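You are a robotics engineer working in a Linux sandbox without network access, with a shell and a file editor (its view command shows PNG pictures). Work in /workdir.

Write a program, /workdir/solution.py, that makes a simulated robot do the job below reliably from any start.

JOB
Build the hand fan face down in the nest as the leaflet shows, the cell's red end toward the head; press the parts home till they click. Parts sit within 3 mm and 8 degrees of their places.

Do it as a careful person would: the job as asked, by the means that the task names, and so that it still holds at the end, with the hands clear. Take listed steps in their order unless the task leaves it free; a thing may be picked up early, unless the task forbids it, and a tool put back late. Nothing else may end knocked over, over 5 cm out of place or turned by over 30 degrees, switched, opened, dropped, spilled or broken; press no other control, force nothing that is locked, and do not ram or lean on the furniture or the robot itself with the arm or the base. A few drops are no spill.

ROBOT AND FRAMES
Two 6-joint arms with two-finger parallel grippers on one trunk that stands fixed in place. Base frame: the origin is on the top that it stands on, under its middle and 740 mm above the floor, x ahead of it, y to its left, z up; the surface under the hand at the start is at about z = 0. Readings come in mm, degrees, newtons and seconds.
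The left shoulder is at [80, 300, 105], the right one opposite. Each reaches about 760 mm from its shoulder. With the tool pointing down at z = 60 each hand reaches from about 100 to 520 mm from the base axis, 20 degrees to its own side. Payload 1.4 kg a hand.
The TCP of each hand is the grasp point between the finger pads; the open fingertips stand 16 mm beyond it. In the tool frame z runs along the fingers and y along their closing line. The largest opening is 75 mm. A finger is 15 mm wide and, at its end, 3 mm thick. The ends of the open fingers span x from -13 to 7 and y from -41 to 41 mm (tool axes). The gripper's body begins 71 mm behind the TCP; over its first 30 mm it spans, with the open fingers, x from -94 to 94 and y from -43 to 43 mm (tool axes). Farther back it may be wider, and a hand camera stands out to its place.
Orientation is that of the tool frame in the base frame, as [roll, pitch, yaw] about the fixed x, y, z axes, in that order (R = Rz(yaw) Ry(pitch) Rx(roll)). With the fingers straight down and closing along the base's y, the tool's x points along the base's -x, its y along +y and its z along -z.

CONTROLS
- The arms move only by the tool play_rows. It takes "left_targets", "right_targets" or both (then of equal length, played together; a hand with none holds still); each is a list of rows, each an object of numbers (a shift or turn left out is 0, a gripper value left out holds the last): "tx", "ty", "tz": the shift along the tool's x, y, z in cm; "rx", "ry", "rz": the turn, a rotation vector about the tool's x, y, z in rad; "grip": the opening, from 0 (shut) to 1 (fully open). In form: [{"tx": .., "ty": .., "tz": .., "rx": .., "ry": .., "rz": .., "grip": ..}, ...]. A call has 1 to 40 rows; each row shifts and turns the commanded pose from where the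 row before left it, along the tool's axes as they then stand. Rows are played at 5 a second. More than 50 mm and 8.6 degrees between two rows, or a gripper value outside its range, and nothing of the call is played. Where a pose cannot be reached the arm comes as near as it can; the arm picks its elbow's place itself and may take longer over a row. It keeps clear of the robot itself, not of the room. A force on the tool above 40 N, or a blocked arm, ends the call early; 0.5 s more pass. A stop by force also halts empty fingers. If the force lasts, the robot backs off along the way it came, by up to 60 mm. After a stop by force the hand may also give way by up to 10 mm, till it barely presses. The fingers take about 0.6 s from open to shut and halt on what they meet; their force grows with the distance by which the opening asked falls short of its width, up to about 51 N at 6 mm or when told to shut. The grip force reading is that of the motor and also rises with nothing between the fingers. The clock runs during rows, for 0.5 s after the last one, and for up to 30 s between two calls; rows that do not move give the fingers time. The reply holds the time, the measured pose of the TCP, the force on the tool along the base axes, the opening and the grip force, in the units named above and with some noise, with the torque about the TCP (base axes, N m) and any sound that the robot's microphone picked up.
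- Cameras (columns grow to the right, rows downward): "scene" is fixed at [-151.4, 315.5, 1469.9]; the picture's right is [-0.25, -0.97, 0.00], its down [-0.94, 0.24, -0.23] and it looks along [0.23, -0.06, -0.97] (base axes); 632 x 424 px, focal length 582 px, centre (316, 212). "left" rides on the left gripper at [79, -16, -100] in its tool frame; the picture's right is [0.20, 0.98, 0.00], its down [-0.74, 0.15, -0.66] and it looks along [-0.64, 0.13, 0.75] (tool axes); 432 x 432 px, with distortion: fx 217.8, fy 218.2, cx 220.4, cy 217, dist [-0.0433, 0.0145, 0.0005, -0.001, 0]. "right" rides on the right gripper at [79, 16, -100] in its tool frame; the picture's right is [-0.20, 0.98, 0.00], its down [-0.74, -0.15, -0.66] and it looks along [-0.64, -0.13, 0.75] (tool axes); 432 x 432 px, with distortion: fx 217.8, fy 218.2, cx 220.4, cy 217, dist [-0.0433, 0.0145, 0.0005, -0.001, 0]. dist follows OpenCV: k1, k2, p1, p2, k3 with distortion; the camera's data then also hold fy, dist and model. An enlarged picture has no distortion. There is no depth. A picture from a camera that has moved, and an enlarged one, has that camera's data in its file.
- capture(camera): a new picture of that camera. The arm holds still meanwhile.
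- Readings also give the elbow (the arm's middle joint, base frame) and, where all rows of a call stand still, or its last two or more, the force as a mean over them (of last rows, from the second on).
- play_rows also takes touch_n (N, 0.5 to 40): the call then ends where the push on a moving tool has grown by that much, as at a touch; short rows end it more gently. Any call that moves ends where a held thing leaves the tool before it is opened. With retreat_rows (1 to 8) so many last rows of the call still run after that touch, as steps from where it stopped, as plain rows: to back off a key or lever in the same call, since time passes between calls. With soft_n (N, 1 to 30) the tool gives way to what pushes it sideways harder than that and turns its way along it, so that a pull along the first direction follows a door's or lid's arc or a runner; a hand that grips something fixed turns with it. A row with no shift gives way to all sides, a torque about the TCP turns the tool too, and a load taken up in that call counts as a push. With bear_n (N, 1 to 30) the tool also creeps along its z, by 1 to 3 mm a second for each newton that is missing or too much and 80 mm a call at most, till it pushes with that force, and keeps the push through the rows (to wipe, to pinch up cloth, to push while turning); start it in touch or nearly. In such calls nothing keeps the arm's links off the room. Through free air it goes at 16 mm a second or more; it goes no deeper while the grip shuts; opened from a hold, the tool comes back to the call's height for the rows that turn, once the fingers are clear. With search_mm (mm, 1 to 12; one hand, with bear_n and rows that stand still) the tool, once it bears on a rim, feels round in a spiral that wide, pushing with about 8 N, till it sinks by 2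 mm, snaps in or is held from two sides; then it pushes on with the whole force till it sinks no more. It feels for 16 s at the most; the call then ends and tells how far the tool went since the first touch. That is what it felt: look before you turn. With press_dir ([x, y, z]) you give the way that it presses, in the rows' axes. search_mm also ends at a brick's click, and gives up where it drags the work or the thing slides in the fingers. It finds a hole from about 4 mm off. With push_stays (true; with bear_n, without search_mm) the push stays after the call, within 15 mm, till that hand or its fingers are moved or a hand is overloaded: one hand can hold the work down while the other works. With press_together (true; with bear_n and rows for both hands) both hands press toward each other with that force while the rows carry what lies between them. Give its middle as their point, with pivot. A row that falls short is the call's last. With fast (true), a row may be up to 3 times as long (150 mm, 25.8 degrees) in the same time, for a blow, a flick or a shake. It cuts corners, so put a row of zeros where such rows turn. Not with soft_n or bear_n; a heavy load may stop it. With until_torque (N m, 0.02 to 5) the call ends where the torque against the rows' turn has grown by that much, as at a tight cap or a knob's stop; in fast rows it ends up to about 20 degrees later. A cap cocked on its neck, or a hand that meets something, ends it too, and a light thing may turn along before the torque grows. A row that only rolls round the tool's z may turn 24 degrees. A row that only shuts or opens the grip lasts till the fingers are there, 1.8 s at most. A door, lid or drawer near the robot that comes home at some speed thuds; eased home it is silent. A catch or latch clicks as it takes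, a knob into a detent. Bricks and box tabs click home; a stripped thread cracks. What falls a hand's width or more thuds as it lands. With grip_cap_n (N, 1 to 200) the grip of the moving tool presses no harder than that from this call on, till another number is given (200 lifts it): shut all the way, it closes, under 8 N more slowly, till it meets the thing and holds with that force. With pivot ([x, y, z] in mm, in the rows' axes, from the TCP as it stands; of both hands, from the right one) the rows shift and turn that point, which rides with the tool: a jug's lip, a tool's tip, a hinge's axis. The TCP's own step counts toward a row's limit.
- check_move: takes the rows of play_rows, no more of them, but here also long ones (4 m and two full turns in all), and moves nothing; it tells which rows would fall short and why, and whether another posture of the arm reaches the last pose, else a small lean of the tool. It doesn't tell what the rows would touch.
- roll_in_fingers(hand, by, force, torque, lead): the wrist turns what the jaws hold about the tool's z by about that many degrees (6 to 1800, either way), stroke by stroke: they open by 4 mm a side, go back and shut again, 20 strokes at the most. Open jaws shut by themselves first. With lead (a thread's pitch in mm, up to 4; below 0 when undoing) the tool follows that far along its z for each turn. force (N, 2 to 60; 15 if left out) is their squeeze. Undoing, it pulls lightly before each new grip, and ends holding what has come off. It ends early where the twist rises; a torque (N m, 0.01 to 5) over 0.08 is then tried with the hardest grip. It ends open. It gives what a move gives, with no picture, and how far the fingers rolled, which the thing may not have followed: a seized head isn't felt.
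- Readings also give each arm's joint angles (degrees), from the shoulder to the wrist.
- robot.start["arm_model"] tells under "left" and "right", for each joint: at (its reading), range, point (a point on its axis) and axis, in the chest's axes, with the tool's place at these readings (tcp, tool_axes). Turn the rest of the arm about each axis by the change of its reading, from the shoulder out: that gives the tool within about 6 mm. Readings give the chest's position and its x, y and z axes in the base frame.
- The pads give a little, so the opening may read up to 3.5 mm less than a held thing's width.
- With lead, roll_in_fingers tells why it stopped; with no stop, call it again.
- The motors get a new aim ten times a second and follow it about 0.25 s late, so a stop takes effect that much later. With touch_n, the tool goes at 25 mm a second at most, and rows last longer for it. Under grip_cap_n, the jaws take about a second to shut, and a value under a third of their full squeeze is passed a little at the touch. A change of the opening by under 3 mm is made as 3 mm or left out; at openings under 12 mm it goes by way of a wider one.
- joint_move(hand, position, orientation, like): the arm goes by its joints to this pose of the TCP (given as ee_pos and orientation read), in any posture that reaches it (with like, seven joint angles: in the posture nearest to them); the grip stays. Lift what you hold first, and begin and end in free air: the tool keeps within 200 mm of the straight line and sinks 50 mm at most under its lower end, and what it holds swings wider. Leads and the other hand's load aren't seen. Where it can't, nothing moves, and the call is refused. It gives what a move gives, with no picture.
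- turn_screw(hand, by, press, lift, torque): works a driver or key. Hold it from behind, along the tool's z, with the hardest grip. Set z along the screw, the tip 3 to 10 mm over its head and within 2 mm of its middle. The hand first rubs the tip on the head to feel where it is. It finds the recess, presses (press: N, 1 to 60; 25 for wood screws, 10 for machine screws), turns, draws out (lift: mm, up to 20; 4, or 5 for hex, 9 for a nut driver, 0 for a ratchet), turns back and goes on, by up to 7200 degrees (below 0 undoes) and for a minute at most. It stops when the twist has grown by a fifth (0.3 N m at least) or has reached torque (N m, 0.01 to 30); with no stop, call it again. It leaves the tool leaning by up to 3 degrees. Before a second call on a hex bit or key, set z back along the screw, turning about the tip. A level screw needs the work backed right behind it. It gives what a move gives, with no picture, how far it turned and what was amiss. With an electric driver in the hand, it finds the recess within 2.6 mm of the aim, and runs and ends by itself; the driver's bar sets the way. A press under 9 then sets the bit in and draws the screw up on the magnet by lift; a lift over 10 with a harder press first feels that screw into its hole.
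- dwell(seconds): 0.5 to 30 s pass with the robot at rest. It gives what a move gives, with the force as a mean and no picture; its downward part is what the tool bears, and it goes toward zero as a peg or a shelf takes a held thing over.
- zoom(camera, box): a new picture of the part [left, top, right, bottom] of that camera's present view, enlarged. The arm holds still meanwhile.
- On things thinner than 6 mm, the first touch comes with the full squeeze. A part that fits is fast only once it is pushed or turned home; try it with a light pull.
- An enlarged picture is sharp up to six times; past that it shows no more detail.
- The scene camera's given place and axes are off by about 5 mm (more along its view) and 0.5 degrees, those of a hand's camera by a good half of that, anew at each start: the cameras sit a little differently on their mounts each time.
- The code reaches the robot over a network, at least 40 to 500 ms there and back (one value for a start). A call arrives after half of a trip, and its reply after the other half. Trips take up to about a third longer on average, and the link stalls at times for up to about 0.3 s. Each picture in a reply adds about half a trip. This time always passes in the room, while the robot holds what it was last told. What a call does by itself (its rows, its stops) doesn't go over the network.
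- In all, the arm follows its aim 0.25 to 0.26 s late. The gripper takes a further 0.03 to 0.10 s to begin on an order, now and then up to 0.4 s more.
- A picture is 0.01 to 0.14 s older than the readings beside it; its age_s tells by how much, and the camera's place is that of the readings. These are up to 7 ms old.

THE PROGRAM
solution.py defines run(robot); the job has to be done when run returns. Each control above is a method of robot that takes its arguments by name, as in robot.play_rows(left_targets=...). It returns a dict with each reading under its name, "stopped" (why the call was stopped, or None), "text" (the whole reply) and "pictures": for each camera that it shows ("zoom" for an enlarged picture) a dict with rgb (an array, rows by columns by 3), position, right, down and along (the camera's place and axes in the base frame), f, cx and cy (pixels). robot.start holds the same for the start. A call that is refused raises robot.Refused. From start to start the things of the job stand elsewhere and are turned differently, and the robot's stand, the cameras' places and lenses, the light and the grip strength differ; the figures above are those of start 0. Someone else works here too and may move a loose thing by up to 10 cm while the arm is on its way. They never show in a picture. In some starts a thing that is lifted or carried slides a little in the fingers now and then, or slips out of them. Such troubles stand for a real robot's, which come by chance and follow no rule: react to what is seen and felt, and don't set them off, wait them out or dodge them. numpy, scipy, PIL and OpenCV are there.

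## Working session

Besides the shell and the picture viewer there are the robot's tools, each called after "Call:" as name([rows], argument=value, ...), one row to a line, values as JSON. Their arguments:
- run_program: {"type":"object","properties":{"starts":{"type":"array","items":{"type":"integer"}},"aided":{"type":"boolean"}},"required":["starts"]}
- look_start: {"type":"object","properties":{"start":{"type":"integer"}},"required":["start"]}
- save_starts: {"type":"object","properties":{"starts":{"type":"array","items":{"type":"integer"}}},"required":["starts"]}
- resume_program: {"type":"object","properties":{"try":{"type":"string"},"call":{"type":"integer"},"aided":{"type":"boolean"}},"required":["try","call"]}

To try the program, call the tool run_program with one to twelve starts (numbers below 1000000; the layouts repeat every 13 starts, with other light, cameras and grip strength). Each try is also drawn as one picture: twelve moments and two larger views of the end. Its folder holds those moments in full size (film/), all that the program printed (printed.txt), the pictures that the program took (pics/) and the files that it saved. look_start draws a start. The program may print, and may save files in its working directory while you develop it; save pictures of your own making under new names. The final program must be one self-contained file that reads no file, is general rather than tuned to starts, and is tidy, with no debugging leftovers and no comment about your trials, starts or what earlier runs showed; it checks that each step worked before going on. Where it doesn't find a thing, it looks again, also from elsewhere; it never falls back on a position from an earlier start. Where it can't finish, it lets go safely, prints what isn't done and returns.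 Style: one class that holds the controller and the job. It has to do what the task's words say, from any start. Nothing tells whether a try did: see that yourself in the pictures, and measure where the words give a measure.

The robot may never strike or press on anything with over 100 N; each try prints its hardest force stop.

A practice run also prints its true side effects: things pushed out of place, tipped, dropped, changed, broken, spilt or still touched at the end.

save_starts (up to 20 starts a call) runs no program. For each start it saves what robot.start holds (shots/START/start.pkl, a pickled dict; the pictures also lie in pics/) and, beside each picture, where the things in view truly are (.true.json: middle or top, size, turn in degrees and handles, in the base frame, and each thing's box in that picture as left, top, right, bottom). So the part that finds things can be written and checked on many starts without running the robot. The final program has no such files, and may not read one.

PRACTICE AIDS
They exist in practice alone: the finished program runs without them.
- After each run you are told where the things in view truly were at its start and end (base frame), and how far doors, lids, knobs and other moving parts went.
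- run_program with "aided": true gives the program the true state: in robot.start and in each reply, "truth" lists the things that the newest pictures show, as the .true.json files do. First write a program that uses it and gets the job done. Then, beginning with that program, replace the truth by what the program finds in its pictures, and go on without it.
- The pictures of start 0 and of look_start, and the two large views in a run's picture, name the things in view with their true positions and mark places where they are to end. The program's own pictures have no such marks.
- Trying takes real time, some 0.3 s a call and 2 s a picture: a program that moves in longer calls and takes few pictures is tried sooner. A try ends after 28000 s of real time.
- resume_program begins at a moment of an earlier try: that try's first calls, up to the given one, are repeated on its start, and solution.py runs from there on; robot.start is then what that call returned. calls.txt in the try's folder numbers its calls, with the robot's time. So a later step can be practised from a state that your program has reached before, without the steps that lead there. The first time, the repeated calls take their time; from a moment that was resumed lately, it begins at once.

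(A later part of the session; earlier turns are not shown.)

```bash
cd /workdir && cat src/d_arm* && cat src/z_run* dev/off.py dev/full.py dev/devlib.py
```

```text
# ---------------------------------------------------------------- the arms

SHOULDER = (20.0, 105.0)
LINKS = np.array([264.0, 252.25, 74.0])
ELBOW_SET = 13.76
WRIST_TO_TCP = np.array([44.0, 0.0, 166.3])
LIMITS = np.array([(-148, 148), (-88, 118), (22, 175), (-88, 88), (-88, 88), (-118, 118)], float)
FRICTION = np.array([0.21, 0.55, 0.5, 0.31, 0.41, 0.37])
BACKLASH = np.array([0.15, 0, 0, 0.05, 0.05, 0])
STIFFNESS = np.array([80, 80, 80, 10, 10, 10]) * 1000 * (np.pi / 180) ** 2


def arm_chain(build, q):
    """Shoulder, elbow, wrist pitch joint and wrist centre for the joint angles q.

    The build tells where the arm stands and how the tool sits on its flange."""
    pitch = np.radians([q[1], q[1] + q[2] - ELBOW_SET, q[1] + q[2] + q[3]])
    out = np.cumsum([SHOULDER[0], *LINKS * np.sin(pitch)])
    up = np.cumsum([SHOULDER[1], *LINKS * np.cos(pitch)])
    return apply(build.stand, np.array([out * np.cos(np.radians(q[0])), out * np.sin(np.radians(q[0])), up]).T)


def tool_pose(build, q):
    a = np.radians(q)
    R = build.stand[:3, :3] @ turn([0, 0, a[0]]) @ turn([0, a[1:4].sum(), 0]) @ turn([a[4], 0, 0]) @ turn([0, 0, a[5]])
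    return pose(arm_chain(build, q)[-1] + R @ WRIST_TO_TCP, R) @ build.flange


def joint_angles(build, T):
    """Joint angles for a tool pose; out of reach they touch or leave LIMITS."""
    T = inv(build.stand) @ T @ inv(build.flange)
    x, y, z = T[:3, 3] - T[:3, :3] @ WRIST_TO_TCP
    swing = np.arctan2(y, x)
    M = turn([0, 0, -swing]) @ T[:3, :3]
    pitch = np.arctan2(M[0, 2], M[2, 2]) % (2 * np.pi)
    out, up = np.hypot(x, y) - SHOULDER[0] - LINKS[2] * np.sin(pitch), z - SHOULDER[1] - LINKS[2] * np.cos(pitch)
    a, b = LINKS[:2]
    bend = np.arccos(min(max((out ** 2 + up ** 2 - a ** 2 - b ** 2) / (2 * a * b), -1), 1))
    bend = max(bend, np.radians(LIMITS[2, 0] - ELBOW_SET))
    shoulder = np.arctan2(out, up) - np.arctan2(b * np.sin(bend), a + b * np.cos(bend))
    elbow = bend + np.radians(ELBOW_SET)
    return np.degrees([swing, shoulder, elbow, pitch - shoulder - elbow, -np.arcsin(min(max(M[1, 2], -1), 1)),
                       np.arctan2(M[1, 0], M[1, 1])])


def jacobian(build, q, point):
    """How a point that rides with the tool moves for a degree of each joint."""
    local = apply(inv(tool_pose(build, q)), point)
    return np.array([apply(tool_pose(build, q + d), local) - point for d in np.eye(6) / 100]).T * 100


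def room_in_joints(q):
    return min((q - LIMITS[:, 0]).min(), (LIMITS[:, 1] - q).min())


def straight(A, B, step, turn_step=6.0):
    """Poses from A (left out) to B along a straight line."""
    d = offset(A, B)
    n = int(max(np.linalg.norm(d[:3]) / step, np.degrees(np.linalg.norm(d[3:])) / turn_step)) + 1
    return [nudged(A, d * k / n) for k in range(1, n + 1)]


def grid(xs, ys, zs):
    return np.stack(np.meshgrid(xs, ys, zs), -1).reshape(-1, 3)


def finger_points():
    """Points on one finger, with its inner face at y = 0."""
    points = []
    for d in (0, 1.5, 3, 5, 7, 9, 12, 15, 19, 23, 28, 34, 41, 50, 58, 67, 76):
        back, inner, outer = (np.interp(d, FINGER[:, 0], FINGER[:, k]) for k in (1, 2, 3))
        back = min(back, -6.3 - 0.94 * d)
        points.append(grid(np.linspace(back, 6.5, 9 + (d > 8) * 5), np.linspace(inner, outer, 3), [TIP - d]))
    return np.vstack(points)


FINGER_POINTS = finger_points()
BALL = unit(np.array([p for p in grid(*[(-1, -0.4, 0.4, 1)] * 3) if np.abs(p).max() == 1]))
HAND_POINTS = np.vstack([grid([20, 40, 58, 79, 100], [-36, -12, 12, 36], [-84, -125]),
                         *[BALL * 38 + [-44, 0, z] for z in (-125, -166)]])
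BODY_POINTS = grid(np.linspace(-94, 8, 8), np.linspace(-1, 1, 9), [-60, -95])


def both_fingers(width, every=1):
    points = FINGER_POINTS[::every] + [0, width / 2, 0]
    return np.vstack([points, points * [1, -1, 1]])


def arm_points(build, q, T, width):
    """Points on the hand's body, the wrist and the forearm."""
    _, elbow, pitch_joint, wrist = arm_chain(build, q)
    outward = np.cross(pitch_joint - wrist, [np.sin(np.radians(q[0])), -np.cos(np.radians(q[0])), 0]) / LINKS[2]
    balls = [wrist + 45 * outward, pitch_joint, *[pitch_joint + (elbow - pitch_joint) * s for s in (0.25, 0.5)]]
    body = BODY_POINTS * [1, max(45, width / 2 + 28), 1]
    return np.vstack([apply(T, HAND_POINTS), apply(T, body), *[BALL * 42 + p for p in balls]])


def room_from_arm(arm, q, points):
    """How far points are from the limit that the robot keeps round an arm's foot and upper arm."""
    foot = np.linalg.norm((np.abs(points - [*arm.base, 0]) - [8.5, 84, 46.5]).clip(0), axis=1) - 26
    shoulder, elbow = arm_chain(arm.build, q)[:2]
    share = ((points - shoulder) @ (elbow - shoulder) / LINKS[0] ** 2).clip(0, 1)
    return np.minimum(foot, np.linalg.norm(points - shoulder - share[:, None] * (elbow - shoulder), axis=1) - 47)


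def room_from_self(arm, q, T, width):
    """How far the hand and its camera are from that limit of their own arm."""
    body = grid([-94, -64, -35, -6], [-44, 0, 44], [-60, -95])
    points = apply(T, np.vstack([both_fingers(width, 4), body, [77.5, -16 * arm.outward, -115]]))
    room = room_from_arm(arm, q, points)
    return min(room[:-1].min(), room[-1] - 17)


# ---------------------------------------------------------------- the bench as a map of heights

MAP_CORNER, MAP_SIZE = np.array([-300, -850]), (1000, 1700)
MAT_CELL = 4
TALL = 400.0


def cells(points):
    """Map rows and columns of points."""
    index = np.clip(np.rint(points[..., :2] - MAP_CORNER).astype(int), 0, np.array(MAP_SIZE) - 1)
    return index[..., 0], index[..., 1]


def round_kernel(radius):
    return cv2.getStructuringElement(cv2.MORPH_ELLIPSE, (2 * radius + 1,) * 2)


def paint_heights(heights, shape, T):
    corners = apply(T, shape.V)[shape.F[shape.normal @ T[2, :3] > 0.02]]
    layer = np.full_like(heights, -1)
    tops = corners[..., 2].max(1)
    pixels = np.rint((corners[..., :2] - MAP_CORNER)[..., ::-1] * 8).astype(np.int32)
    for k in np.argsort(tops):
        cv2.fillConvexPoly(layer, pixels[k], float(tops[k]), cv2.LINE_8, 3)
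    np.maximum(heights, layer, out=heights)


def headroom(heights, points):
    return (points[:, 2] - heights[cells(points)]).min()


def landed(view, part, T, heights):
    """The pose T moved along the line of sight till the part lies on what is under it."""
    below = cv2.erode(heights.clip(0), round_kernel(1))
    poses = [at_height(view, part, T, T[2, 3] + lift) for lift in np.arange(-8, 8.1, 0.25)]
    return min(poses, key=lambda P: abs(headroom(below, apply(P, part.shape.V))))


def widened(heights):
    """The map as it is and with everything on it widened, by margin."""
    maps = {0: heights, 1: cv2.dilate(heights, round_kernel(1)), 3: cv2.dilate(heights, round_kernel(3))}
    for narrow, wide in ((3, 6), (6, 12), (12, 21)):
        maps[wide] = cv2.dilate(maps[narrow], round_kernel(3), iterations=(wide - narrow) // 3)
    return maps


def mat_points():
    x, y = np.meshgrid(*[np.arange(0, n, MAT_CELL) + c for n, c in zip(MAP_SIZE, MAP_CORNER)], indexing="ij")
    return np.stack([x, y, 0 * x], -1)


def behind_mat(mat, paper, least):
    """Heights beyond the last green seen in each lane: there the cartons stand, and the leaflet that leans back."""
    patches, _ = ndimage.label(ndimage.binary_opening(mat, np.ones((2, 3))))
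    mat = (np.bincount(patches.ravel())[patches] > 400) & (patches > 0)
    rows = np.arange(len(mat))[:, None]
    bulky = ndimage.grey_opening(~mat & (rows * MAT_CELL > least - MAP_CORNER[0]), 110 // MAT_CELL)
    last = ((mat & ~np.logical_or.accumulate(bulky)) * rows).max(0)
    last = ndimage.grey_opening(ndimage.grey_closing(last, 80 // MAT_CELL), 130 // MAT_CELL)
    strip = np.take_along_axis(paper, np.minimum(last + np.arange(1, 6)[:, None], len(mat) - 1), 0).sum(0) > 0
    leaflet = ndimage.binary_erosion(ndimage.binary_opening(ndimage.binary_closing(strip, np.ones(5)), np.ones(60)),
                                     np.ones(9))
    depth = np.arange(MAP_SIZE[0])[:, None] - np.maximum(last * MAT_CELL, least - MAP_CORNER[0]).repeat(MAT_CELL)
    return np.where(depth > 0, np.where(leaflet.repeat(MAT_CELL), np.minimum(15 + 2.8 * depth, TALL), TALL), -1)


def run(robot):
    FanBuilder(robot).run()
# offline access to a checkpoint: J=off(path)
import glob,types
exec(''.join(open(f).read() for f in sorted(glob.glob('/workdir/src/[a-y]_*.py')))+open('/workdir/dev/devlib.py').read())
print=_print
def off(path):
    n,d,start=pickle.load(open(path,'rb'))
    return restore(types.SimpleNamespace(start=start,Refused=Exception),path)
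def myview(png):
    j=json.load(open(png[:-4]+'.json'));v=as_view(dict(rgb=cv2.imread(png)[...,::-1],f=j['f'],cx=j['cx'],cy=j['cy']),np.array(j['cam']))
    if 'hand' in j: v.screens=[(gripper(j['w'],1.0),np.array(j['hand']))]
    v.j={k:np.array(x) for k,x in j.items()};return v
def run(robot):
    J=FanBuilder(Counted(robot))
    try: J.run()
    except SystemExit: _print('LIMIT')
    except Exception:
        import traceback;print(traceback.format_exc());_print('CRASH')
    _print(len(J.built)-1,'built')


import json, os, pickle, time, re, sys
np.set_printoptions(precision=2,suppress=True,linewidth=170)
NAMES={'front housing':'front housing','ceramic cooler tile':'cooler tile','round grille':'grille','copper heat sink':'heat sink','small motor':'motor','small rotor':'rotor','bare frame':'frame','driver board':'driver board','banded cell':'cell','cell clamp':'cell clamp','wire loop':'wire loop','open back shell':'back shell','trim ring':'trim ring','parts pallet':'pallet'}
def save(name,view,**extra):
    os.makedirs('my',exist_ok=True)
    cv2.imwrite(f'my/{name}.png',view.rgb[...,::-1])
    json.dump(dict(f=view.f,cx=view.c[0]+.5,cy=view.c[1]+.5,cam=view.T)|extra,open(f'my/{name}.json','w'),default=lambda x:x.tolist())
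def start_no(): return int(re.search(r'start(\d+)',os.getcwd()).group(1))
def truth():
    j=json.load(open(f'/workdir/shots/{start_no()%13}/pics/000_scene.true.json'));return {NAMES.get(t['name'],t['name']):t for t in j['things']}
_print=print
def print(*a,show=False):
    with open('log.txt','a') as f: _print(*[round(x,2) if isinstance(x,float) else x for x in a],file=f)
    if show: _print(*a)
class Counted:
    pics,most=0,90
    def __init__(s,r,n=0): s.r,s.n,s.start,s.Refused=r,n,r.start,r.Refused
    def __getattr__(s,k):
        f=getattr(s.r,k)
        def g(**kw):
            s.n+=1;s.pics+=k=='zoom'
            if s.pics>s.most: print('Stopped: DEV LIMIT');raise SystemExit
            return f(**kw)
        return g
def keep(self,view,name,**extra):
    if view.screens: extra|=dict(hand=view.screens[0][1],w=min(self.arms,key=lambda a:np.linalg.norm(self.hand(a)[:3,3]-view.T[:3,3])).width)
    save('%04d_%s'%(self.robot.n,name.replace(' ','_')),view,**extra)
def heard(self,reply,only=False):
    if only and 'heard' not in reply['text']: return
    odd=[l for l in reply['text'].split('\n') if l and not re.match(r'(time|left_|right_|chest|stops so far|\w+ joints allow)',l)]
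    if odd or reply['stopped']: print('  #%d'%self.robot.n,reply['stopped'] or '',' | '.join(odd)[:260])
def checkpoint(self,name,way=None):
    if name.startswith(('built','surveyed','ready')): self.robot.pics=0
    d={k:v for k,v in self.__dict__.items() if k not in('robot','maps','no_mat','mast','parts','things','assembly')}
    d['way']=way;d['notes']={n:{k:v for k,v in vars(p).items() if k in('score','near','fell')} for n,p in self.things.items()}
    d['arms']=[SimpleNamespace(**vars(A)|dict(load=A.load and SimpleNamespace(**vars(A.load)|dict(part=SimpleNamespace(name=A.load.part.name),arm=None)))) for A in self.arms];d['nest_sights']=[]
    pickle.dump((self.robot.n,d,self.robot.start),open('cp_%04d_%s.pk'%(self.robot.n,name.replace(' ','_')),'wb'));print('== checkpoint',self.robot.n,name,'t %.0f cpu %.0f'%(time.time()-T0,time.process_time()))
def drawn(self,view,items,name):
    im=cv2.resize(view.rgb[...,::-1],None,fx=1.5,fy=1.5,interpolation=cv2.INTER_CUBIC)
    for k,(sh,T) in enumerate(items):
        e,s=visible(view,sh,T,[i for i in items if i[0] is not sh],[1500,400][k>0])
        for p in (project(view,apply(T,on_edges(sh,e,s)[0]))+.5)*1.5-.5: cv2.circle(im,tuple(np.int32(p*16)),12,[(0,255,255),(0,0,255)][k>0],-1,cv2.LINE_AA,4)
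    os.makedirs('ov',exist_ok=True);cv2.imwrite('ov/%04d_%s.jpg'%(self.robot.n,name.replace(' ','_')),im)
FanBuilder.drawn=drawn
T0=time.time()
FanBuilder.keep,FanBuilder.heard,FanBuilder.checkpoint=keep,heard,checkpoint
def restore(robot,path):
    n,d,start=pickle.load(open(path,'rb'));R=Counted(robot,n);R.start=start;J=FanBuilder(R);J.__dict__.update(d)
    for n,p in J.things.items(): vars(p).update(J.notes[n])
    for A in J.arms:
        A.rest=joint_angles(A.given,J.post(A,75*A.outward,200,130));A.bulk=None
        if A.load: A.load.part=J.things[A.load.part.name];A.load.arm=A;A.load.unseen=0
    J.assembly=joined([(nest() if k=='nest' else J.things[k].shape,T) for k,T in J.built.items()]);J.remap();return J
def second_opinion(self,load,seat,nest):
    arm,part=load.arm,load.part
    view=self.look_at_load(load,20);P=self.hand(arm)@load.pose
    self.keep(view,'lowered '+part.name,seat=seat,nest=nest,part=P)
    nest2,seat2=self.seat_in(view,part,load.seat,[(part.shape,P)])
    f=fit([(view,part.shape)],P,spread_of((.3,.2,.5,.5,1,1),self.hand(arm)),.6,[(self.assembly,nest2)],bloom=.1)
    self.drawn(view,[(self.assembly,nest2),(part.shape,f.T)],'lowered '+part.name)
    H=inv(pose(R=self.hand(arm)[:3,:3]@DOWN[:3,:3]))[:3,:3]
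    print('  visual gap',H@(f.T[:3,3]-seat2[:3,3]),'encoder',H@(P[:3,3]-seat[:3,3]),'yaw %.1f'%heading(inv(seat2)@f.T),f.met)
FanBuilder.second_opinion=second_opinion
```

```bash
cd /workdir && cat src/e_job*
```

```text
# ---------------------------------------------------------------- the job


class FanBuilder:
    """Controller of both arms and the job that they do."""

    def __init__(self, robot):
        self.robot = robot
        self.arms = [self.new_arm(side) for side in ("left", "right")]
        self.parts = new_parts()
        self.things = {part.name: part for part in [new_part("pallet", pallet(), 180), *self.parts]}
        self.places = {}
        self.built = {"nest": np.eye(4)}
        self.mast, self.assembly, self.nest, self.nest_sights = mast(), nest(), None, []
        self.mat, self.paper = (np.zeros(mat_points().shape[:2], kind) for kind in (bool, int))
        self.clicks = 0
        self.failed, self.doubts = [], []
        self.random = np.random.default_rng(0)
        self.remap()

    def new_arm(self, side):
        start = self.robot.start
        base = np.add(start["arm_model"][side]["point"][0], start["chest position"])[:2]
        arm = SimpleNamespace(side=side, base=base, outward=np.sign(base[1]), lens=start["pictures"][side], load=None,
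                              lead=np.zeros(6), play=np.zeros(6), errors=np.zeros(6), calibrated=False, bulk=None)
        arm.given = arm.build = SimpleNamespace(stand=pose([*base, 0]), flange=np.eye(4))
        arm.rest = joint_angles(arm.given, self.post(arm, 75 * arm.outward, 200, 130))
        self.read(arm, start)
        arm.given_mount = arm.mount = inv(tool_pose(arm.given, arm.q)) @ camera_pose(arm.lens)
        return arm

    # ------------------------------------------------------------ moving

    def read(self, arm, reply):
        T = pose(reply[arm.side + "_ee_pos"], rot("xyz", reply[arm.side + "_orientation"]))
        arm.q, arm.width = joint_angles(arm.given, T), reply[arm.side + "_grip_width"]
        arm.force = np.array(reply[arm.side + "_wrist_force"])

    def joints(self, arm):
        """True joint angles."""
        return arm.q + arm.play + arm.errors

    def hand(self, arm):
        """True pose of the tool."""
        return tool_pose(arm.build, self.joints(arm))

    def play(self, arm, rows, **options):
        reply = self.robot.play_rows(**{arm.side + "_targets": rows}, **options)
        self.read(arm, reply)
        self.heard(reply) #D
        self.listen(reply)
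        if arm.load and (arm.width < arm.load.width / 2 or "left the tool" in reply["text"]):
            part, T = arm.load.part, self.hand(arm) @ arm.load.pose
            arm.lead = np.zeros(6)
            self.forget(part, apply(T, part.middle), T)
            self.let_go(arm, arm.width + 8, 25)
            raise RuntimeError("the %s slipped out of the fingers" % part.name)
        return reply

    def listen(self, reply):
        """Counts the catches that take and those that let go again."""
        for line in reply["text"].splitlines():
            if line.startswith("heard"):
                self.clicks += line.count("snap") + line.count("click") - line.count("pop")

    def command(self, arm, aims, still=0):
        """Plays joint aims (as the motors read them) as rows. The present aim lies arm.lead ahead of the reading."""
        poses = [tool_pose(arm.given, arm.q + arm.lead)]
        for q in aims:
            poses += straight(poses[-1], tool_pose(arm.given, q), 45, 8.3)
        steps = [np.r_[D[:3, 3] / 10, rotvec(D)].tolist() for A, B in zip(poses, poses[1:]) for D in [inv(A) @ B]]
        rows = [dict(zip(("tx", "ty", "tz", "rx", "ry", "rz"), step)) for step in steps] + [{}] * still
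        for first in range(0, len(rows), 40):
            reply = self.play(arm, rows[first:first + 40])
            if reply["stopped"] or "out of reach" in reply["text"]:
                arm.lead = np.zeros(6)
                return False
        arm.lead = aims[-1] - arm.q
        return True

    def follow(self, arm, path):
        """Moves through true joint angles in free air, each joint led by as much as its friction holds it back."""
        aims, lead, before = [], np.zeros(6), self.joints(arm)
        for q in path:
            step, before = q - before, q
            lead = np.clip(lead + step * 8, -FRICTION, FRICTION)
            arm.play = np.where(np.abs(step) > 0.02, -BACKLASH * np.sign(step), arm.play)
            aims.append(q - arm.errors - arm.play + lead)
        done = self.command(arm, aims, still=1)
        arm.lead = lead * done
        return done

    def slide(self, arm, T, step=15):
        return self.follow(arm, [joint_angles(arm.build, P) for P in straight(self.hand(arm), T, step)])

    def settle(self, arm, T, point=(0, 0, TIP), within=(0.6, 0.3, 0.3, 0.5), tries=8):
        """Brings a point of the tool to where it is at T, using only the joints that move it most finely.

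        within: how far off it may stay (mm) for the shoulder and two wrist joints, and (degrees) for the roll."""
        fine = [1, 3, 4, 5]
        for _ in range(tries):
            q, hand = self.joints(arm), self.hand(arm)
            J = jacobian(arm.build, q, apply(hand, point))[:, fine]
            roll = np.degrees(rotvec(inv(hand) @ T)[2])
            roll *= abs(roll) > within[3]
            step = np.linalg.solve(J[:, :3], apply(T, point) - apply(hand, point) - roll * J[:, 3])
            step = np.append(step * (np.abs(step) * np.linalg.norm(J[:, :3], axis=0) > within[:3]), roll)
            print("      settle", apply(T, point) - apply(hand, point), step) #D
            if not step.any():
                return True
            aim = np.zeros(6)
            aim[fine] = 0.85 * step
            lead = FRICTION * np.sign(aim)
            self.command(arm, [arm.q + aim + lead], still=1)
            arm.lead = lead
        return False

    def dipped(self, arm, q, depth):
        """Joint angles at which the shoulder alone has brought the fingertips lower by the depth."""
        slope = jacobian(arm.build, q, apply(tool_pose(arm.build, q), [0, 0, TIP]))[2, 1]
        return q - np.eye(6)[1] * depth / slope

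    def bear(self, arm, T, point, force):
        """Pushes down at a point that rides with the tool: the soft joints are aimed beyond the pose T."""
        q, start = joint_angles(arm.build, T), arm.q + arm.lead
        give = -force * jacobian(arm.build, q, apply(T, point))[2] / STIFFNESS
        aim = q - arm.errors - arm.play + give + np.clip(give, -FRICTION, FRICTION)
        return self.command(arm, np.linspace(start, aim, 2 + int(np.abs(aim - start).max() / 1.2))[1:], still=2)

    def relax(self, arm):
        """Takes the push off, leaving the tool where it is."""
        self.command(arm, np.linspace(arm.q + arm.lead, arm.q, 4)[1:], still=1)

    def grip(self, arm, width, force=200):
        q = arm.q
        self.play(arm, [{"grip": float(np.clip(width / 75, 0, 1))}], grip_cap_n=force)
        arm.lead = arm.lead + q - arm.q

    # ------------------------------------------------------------ keeping clear

    def remap(self, without=(), also=()):
        """Maps the heights of all that is known."""
        heights = np.float32(behind_mat(self.mat, self.paper, 415))
        paint_heights(heights, self.mast, np.eye(4))
        self.no_mat = cv2.dilate(np.uint8(heights > 0), round_kernel(6))
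        foot = solid([box(-36, 36, -100, 100, 0, 20), disc(36, 0, 70)])
        for shape, T in [*[(foot, pose([*arm.base, 0])) for arm in self.arms], *self.standing(without), *also]:
            paint_heights(heights, shape, T)
        self.maps = widened(heights)

    def standing(self, without=()):
        """Shapes and poses of the assembly and the loose things."""
        loose = [(self.things[name].shape, T) for name, T in self.places.items() if name not in without]
        return loose + [(self.assembly, self.nest)] * (self.nest is not None and "nest" not in without)

    def finger_room(self, T, width, margin):
        return headroom(self.maps[margin], apply(T, both_fingers(width)))

    def other(self, arm):
        return next(other for other in self.arms if other is not arm)

    def room_beside(self, arm, points):
        """How far points are from the other arm, which is parked unless its bulk is noted."""
        other = self.other(arm)
        if other.bulk is None:
            return room_from_arm(other, other.rest, points).min()
        return min(room_from_arm(other, other.q, points).min(), other.bulk.query(points)[0].min() - 12)

    def body_room(self, arm, q, T, width, margin):
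        """Room above the mapped things and beside the other arm."""
        points = arm_points(arm.build, q, T, width)
        beside = self.room_beside(arm, np.vstack([points, apply(T, both_fingers(width, 4))]))
        return min(headroom(self.maps[margin], points), beside - margin / 2)

    def airy(self, arm, q, margin):
        """Whether the arm and what it holds are clear of everything by the margin."""
        T, gap = tool_pose(arm.build, q), min(margin, 10)
        if room_in_joints(q) < 1 or room_from_self(arm, q, T, arm.width) < 2 + gap / 2:
            return False
        if min(self.body_room(arm, q, T, arm.width, margin), self.finger_room(T, arm.width, margin)) < gap:
            return False
        return arm.load is None or headroom(self.maps[margin], apply(T @ arm.load.pose, arm.load.part.shape.V)) > gap

    def eased(self, arm, T):
        """Joint angles for a pose on the way; where the wrist cannot bend enough, the tool leans outward."""
        return np.minimum(joint_angles(arm.build, T), [np.inf, np.inf, np.inf, 84, np.inf, np.inf])

    def swing(self, arm, a, b):
        """Joint angles from a (left out) to b, the tool keeping to an even slope."""
        heights = [tool_pose(arm.build, q)[2, 3] for q in (a, b)]
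        for n in range(int(np.abs(b - a).max() / 9) + 1, 200):
            poses = [tool_pose(arm.build, a + (b - a) * k / n) for k in range(n + 1)]
            for T, z in zip(poses, np.linspace(*heights, n + 1)):
                T[2, 3] = z
            steps = np.array([offset(A, B) for A, B in zip(poses, poses[1:])])
            if np.linalg.norm(steps[:, :3], axis=1).max() < 32 and np.linalg.norm(steps[:, 3:], axis=1).max() < 0.12:
                return [self.eased(arm, T) for T in poses[1:]]

    def clear_swing(self, arm, a, b, margin):
        return all(self.airy(arm, q, margin) for q in self.swing(arm, a, b)[::-1])

    def rise(self, arm, *poses):
        """Joint angles along straight lines through the poses, the first left out."""
        return [self.eased(arm, T) for A, B in zip(poses, poses[1:]) for T in straight(A, B, 20)]

    def way_out(self, arm, T, height, margin):
        """Joint angles from a pose out into free air: up to the height at least, and if need be toward open space."""
        roll = np.clip(joint_angles(arm.build, T)[5], -100, 100)
        haven = self.post(arm, self.bearing(arm, T[:3, 3]), 240, 130) @ spin("z", roll)
        for share in (0, 0.1, 0.2, 0.4, 0.7, 1):
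            for z in np.arange(max(height, T[2, 3] + 15 * (share > 0)), 220, 12):
                above = raised(T, z - T[2, 3])
                out = nudged(above, share * offset(above, haven))
                if self.airy(arm, self.eased(arm, out), margin):
                    return self.rise(arm, T, above, out)
        return None

    def detour(self, arm, a, b, margin):
        """Stops on a free way between two postures, found among chance postures ever further from the direct one."""
        trees = [[[a]], [[b]]]
        for n in range(500):
            stray = min(1, 0.15 + n / 200) * self.random.uniform(-1, 1, 6) * [220, 220, 100, 0.3, 0.5, 0.8]
            q = self.eased(arm, nudged(tool_pose(arm.build, a + (b - a) * self.random.random()), stray))
            if not self.airy(arm, q, margin):
                continue
            links = []
            for tree in trees:
                nearest = sorted(tree[1:], key=lambda stops: np.abs(stops[-1] - q).sum())[:2]
                for stops in tree[:1] + nearest:
                    if self.clear_swing(arm, stops[-1], q, margin):
                        tree.append(stops + [q])
                        links.append(tree[-1])
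                        break
            if len(links) == 2:
                return links[0] + links[1][-2::-1]
        return None

    def route(self, arm, goal, margin):
        """A free way to the goal: up, across and down, or else round about.

        A load is carried low. An empty hand stays above any loose part, wherever that may lie by now."""
        start, last = self.hand(arm), [joint_angles(arm.build, goal)]
        least = 80 * (np.linalg.norm(offset(start, goal)[:2]) > 40 and not arm.load)
        for height in np.arange(max(least, min(start[2, 3], goal[2, 3])), max(140, start[2, 3], goal[2, 3]) + 13, 12):
            A, B = (raised(T, max(0, height - T[2, 3])) for T in (start, goal))
            a, b = self.eased(arm, A), self.eased(arm, B)
            if self.airy(arm, a, margin) and self.clear_swing(arm, a, b, margin):
                return self.rise(arm, start, A) + self.swing(arm, a, b) + self.rise(arm, B, goal)[:-1] + last
        up, down = (self.way_out(arm, T, least, margin) for T in (start, goal))
        stops = up and down and self.detour(arm, up[-1], down[-1], margin)
        return stops and up + [q for a, b in zip(stops, stops[1:]) for q in self.swing(arm, a, b)] + down[::-1] + last

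    def post(self, arm, bearing, radius, height, lean=0):
        """The tool pointing down, or leaning outward, square to the arm."""
        return pose([*arm.base, height]) @ spin("z", bearing) @ pose([radius, 0, 0]) @ DOWN @ spin("y", -lean)

    def bearing(self, arm, point):
        return np.degrees(np.arctan2(*(point[:2] - arm.base)[::-1]))

    def reach(self, arm, goal):
        """Takes the tool to the goal if there is a free way, and tells whether there was."""
        other = self.other(arm)
        if not other.parked and other.bulk is None:
            self.park(other)
        path = self.route(arm, goal, 12) or self.route(arm, goal, 3) or self.route(arm, goal, 0)
        if path is None:
            print("NO WAY", arm.side, goal.round(4).tolist()) #D
            self.checkpoint("noway") #D
            return False
        arm.parked, arm.way_back = False, ([self.joints(arm)] + path)[::-1]
        path = [q for q, before in zip(path, [self.joints(arm)] + path) if np.abs(q - before).max() > 1e-3]
        if path and not self.follow(arm, path):
            self.back_off(arm)
            raise RuntimeError("the %s arm was stopped on its way" % arm.side)
        return True

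    def back_off(self, arm):
        """Moves a stopped hand a little toward open space, so that its next way is another one."""
        T = self.hand(arm)
        toward = offset(T, self.post(arm, self.bearing(arm, T[:3, 3]), 240, 130))[:2]
        self.slide(arm, pose([*15 * unit(toward), 6]) @ T, 6)

    def travel(self, arm, goal):
        if not self.reach(arm, goal):
            raise RuntimeError("no free way for the %s arm" % arm.side)

    def park(self, arm):
        self.travel(arm, tool_pose(arm.build, arm.rest))
        arm.parked = True

    # ------------------------------------------------------------ looking

    def zoom(self, camera, centre, half):
        reply = self.robot.zoom(camera=camera, box=[int(v) for v in (*centre - half, *centre + half)])
        self.heard(reply, True) #D
        self.listen(reply)
        return reply["pictures"]["zoom"]

    def look(self, arm, point=None, radius=None):
        """An enlarged picture of a ball round the point, or the whole view."""
        lens = arm.lens
        size = lens["rgb"].shape[0]
        centre, half = np.full(2, size / 2), size / 2
        if point is not None:
            X = apply(inv(self.hand(arm) @ arm.mount), point)
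            ray = X[:2] / max(X[2], 1)
            half = int(np.clip(lens["f"] * radius / max(X[2], 1) * np.sqrt(1 + ray @ ray), size / 12, size / 2))
            centre = np.clip(ray * lens["f"] + [lens["cx"], lens["cy"]], half, size - half).astype(int)
        picture = self.zoom(arm.side, centre, half)
        q = joint_angles(arm.given, camera_pose(picture) @ inv(arm.given_mount))
        arm.lead, arm.q = arm.lead + arm.q - q, q
        view = as_view(picture, self.hand(arm) @ arm.mount)
        view.screens = [(gripper(arm.width, 1.0), self.hand(arm))]
        return view

    def overhead(self, point=None, radius=None):
        """The scene camera's picture of the surroundings of a point, or its whole view."""
        lens = self.robot.start["pictures"]["scene"]
        size = np.array(lens["rgb"].shape[1::-1])
        centre = half = size / 2
        if point is not None:
            view = as_view(lens, camera_pose(lens))
            half = size * np.clip(radius * pixels_per_mm(view, point) / size[1], 1 / 12, 1 / 2)
            centre = np.clip(project(view, point), half, size - half)
        picture = self.zoom("scene", centre, half)
        return as_view(picture, camera_pose(picture))

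    def note_mat(self, view, reach):
        """Marks where the view shows bare mat, and votes on whether the rest is paper or cardboard."""
        points = mat_points()
        uv = project(view, points).clip(-9, 9999)
        shown = (np.linalg.norm(points - view.T[:3, 3], axis=-1) < reach) & inside(view, uv)
        shown &= sample(np.float32(cv2.dilate(screened(view), round_kernel(8))), uv) == 0
        bare = sample(np.float32(green(view, 0.11)), uv) > 0.9
        r, _, b = sample(view.smooth, uv).transpose(2, 0, 1)
        self.mat |= shown & bare
        self.paper += (shown & ~bare) * np.where(r - b > 0.17 * (r + b), -3, r > 110)

    # ------------------------------------------------------------ the nest, and what it tells of the arms

    def spot_nest(self, view, look, step):
        """Searches a wide view for the nest, round points a step apart, and checks the best guesses enlarged."""
        guesses = []
        for point in grid(range(120, 400, step), range(-400, 401, step), [0]):
            if inside(view, project(view, point)):
                poses = [pose(point) @ spin("z", a) @ pose([0, 60, 0]) for a in range(0, 360, 6)]
                guesses += [fit([(view, self.assembly)], T, [9, 9, 9, 2, 2, 5], 5, count=400)
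                            for T in search(view, self.assembly, poses, 0.58 * step, 3, keep=2)]
        for guess in sorted(guesses, key=lambda g: -g.gain)[:3]:
            near = look(apply(guess.T, [0, -60, 10]), 140)
            seen = fit([(near, self.assembly)], guess.T, [9, 9, 12, 2, 2, 5], 5)
            print("nest guess", seen.T[:3, 3], heading(seen.T), seen.met) #D
            if seen.met > 0.45:
                return pose(ground(near, project(near, seen.T[:3, 3])), rot("z", heading(seen.T)))
        return None

    def seek_nest(self):
        """Looks for the nest with the hands' cameras."""
        for bearing in (-30, 0, -60):
            for arm in self.arms:
                self.grip(arm, 0)
                self.travel(arm, self.post(arm, bearing * arm.outward, 250, 200, 15))
                T = self.spot_nest(self.look(arm), lambda point, radius: self.look(arm, point, radius), 65)
                if T is not None:
                    return T
        raise RuntimeError("the nest is not to be seen")

    def measure_mount(self, arm):
        """Finds how the camera sits on the hand from the outlines of the fingers; tells whether they were clear."""
        sights = []
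        for width in (10, 70):
            self.grip(arm, width)
            for y in {0} if width < 20 else {-width / 2, width / 2}:
                view = self.look(arm, apply(self.hand(arm), [0, y, 8]), 20)
                view.T, view.screens = arm.mount, []
                shape = solid(fingers(arm.width, sections=FINGER[:4]))
                shape.sharp[:] = False
                sights.append((view, shape))
        self.grip(arm, 0)
        fits = []
        for shift in sorted(grid(range(-8, 9, 4), range(-8, 9, 4), [0]), key=np.linalg.norm):
            fits += [fit(sights, pose(arm.mount[:3, :3] @ (shift + [0, 0, depth])), [6, 6, 6, 0.25, 0.25, 0.25], 2.5,
                         expected=np.eye(4)) for depth in (-8, 0, 8)]
            best = max(fits, key=lambda f: f.met)
            if best.met > 0.5:
                break
        print("mount", arm.side, offset(np.eye(4), best.T).round(3), best.met) #D
        if best.met > 0.35:
            arm.mount = inv(best.T) @ arm.mount
        return best.met > 0.35

    def views_of(self, arm, points, lowest, tries):
        """Postures in free air from which the hand's camera has the points in view, not too low in the picture."""
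        found = []
        bounds = (-35, 150, 95, -15, -25, -70), (35, 400, 190, 15, 20, 70)
        for aside, radius, height, *turns in self.random.uniform(*bounds, (tries, 6)):
            T = self.post(arm, self.bearing(arm, points.mean(0)) + aside, radius, height) @ spin("xyz", turns)
            X = apply(inv(T @ arm.mount), points)
            rays = X[:, :2] / np.maximum(X[:, 2:], 1)
            if np.abs(rays).max() < 0.9 and rays[:, 1].max() < lowest and X[:, 2].mean() < 420:
                q = joint_angles(arm.build, T)
                found += [q] * bool(room_in_joints(q) > 4 and self.airy(arm, q, 21))
        return found

    def viewpoints(self, arm, count):
        """Postures, as unlike as may be, that show the nest."""
        found = np.array(self.views_of(arm, apply(self.nest, grid([-50, 50], [-165, 45], [10])), 0.45, 2500))
        if len(found) < count:
            raise RuntimeError("the %s hand cannot get a view of the nest" % arm.side)
        marks = np.c_[found[:, 1:3], found[:, 1:4].sum(1), found[:, 4:]] / [30, 40, 20, 15, 50]
        chosen = [np.argmin(np.linalg.norm(marks - marks.mean(0), axis=1))]
        while len(chosen) < count:
            chosen.append(np.argmax(np.linalg.norm(marks[:, None] - marks[chosen], axis=2).min(1)))
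        return found[chosen[:1] + sorted(chosen[1:], key=lambda k: found[k, 5])]

    def calibrate(self, arm):
        """Looks at the nest from several postures to learn the errors of the arm's readings."""
        for q in self.viewpoints(arm, 8):
            if not (self.airy(arm, q, 6) and self.reach(arm, tool_pose(arm.build, q))):
                continue
            arm.calibrated = arm.calibrated or self.measure_mount(arm)
            if not arm.calibrated:
                continue
            known = sum(sight[0] is arm for sight in self.nest_sights)
            view = self.look(arm, apply(self.nest, [0, -60, 10]), 115 if known else 150)
            self.keep(view, "calib") #D
            guesses = search(view, self.assembly, [self.nest @ spin("z", a) for a in (-6, -3, 0, 3, 6)],
                             20 if known else 55, 2)
            seen = best_fit(view, self.assembly, guesses, [20, 20, 20, 4, 4, 4], 5)
            if seen.met > 0.4:
                spread = 1.5 * seen.spread + spread_of([0.5, 0.5, 0.4, 0.1, 0.1, 0.1])
                weight = np.linalg.cholesky(np.linalg.inv(spread)).T
                self.nest_sights.append((arm, arm.q + arm.play, inv(view.T) @ seen.T, weight))
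                self.solve_errors()
        print(arm.side, "errors", arm.errors, "flange", arm.build.flange[:3, 3], "stand", arm.build.stand[:3, 3], "sights", len(self.nest_sights)) #D
        if sum(sight[0] is arm for sight in self.nest_sights) < 3:
            raise RuntimeError("the %s hand's camera does not recognise the nest" % arm.side)
        self.remap()

    def solve_errors(self):
        """Joint errors, builds and the nest's pose that agree best with all sights of the nest."""
        arms = [arm for arm in self.arms if arm.calibrated]
        sigma = np.r_[0.7, 0.7, 1, 2, 2, 2, 0.7, 0.4, 1.2, np.radians([0.25] * 3), 2, 2, 3, 0.7, 0.7]

        def adopt(x):
            self.nest = pose([x[0], x[1], 0], rot("z", x[2]))
            for arm, values in zip(arms, x[3:].reshape(len(arms), -1) * sigma):
                arm.errors = values[:6]
                arm.build = SimpleNamespace(stand=arm.given.stand @ pose(values[12:15], rot("xy", values[15:])),
                                            flange=pose(values[6:9], turn(values[9:12])))

        def misses(x):
            adopt(x)
            return np.concatenate([x[3:]] + [
                weight @ offset(self.nest, tool_pose(arm.build, q + arm.errors) @ arm.mount @ seen)
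                for arm, q, seen, weight in self.nest_sights])

        start = np.r_[self.nest[:2, 3], heading(self.nest), np.zeros(len(sigma) * len(arms))]
        adopt(least_squares(misses, start, loss="soft_l1", f_scale=2.5).x)

    def get_ready(self):
        """Draws the hands back from the leaflet, finds the nest and gets to know both arms."""
        for arm in self.arms:
            self.slide(arm, self.post(arm, 0, 185, 130), 30)
            arm.parked = True
        for arm in self.arms:
            self.park(arm)
        view = self.overhead()
        rough = self.spot_nest(view, self.overhead, 200)
        self.note_mat(view, np.inf)
        self.nest = self.seek_nest() if rough is None else rough
        self.remap()
        self.arms.sort(key=lambda arm: np.linalg.norm(arm.base - self.nest[:2, 3]))
        for arm in self.arms:
            self.calibrate(arm)
        self.mat[:], self.paper[:] = False, 0
        if rough is not None:
            view.T = self.nest @ inv(rough) @ view.T
            self.note_mat(view, np.inf)
        self.remap()
```

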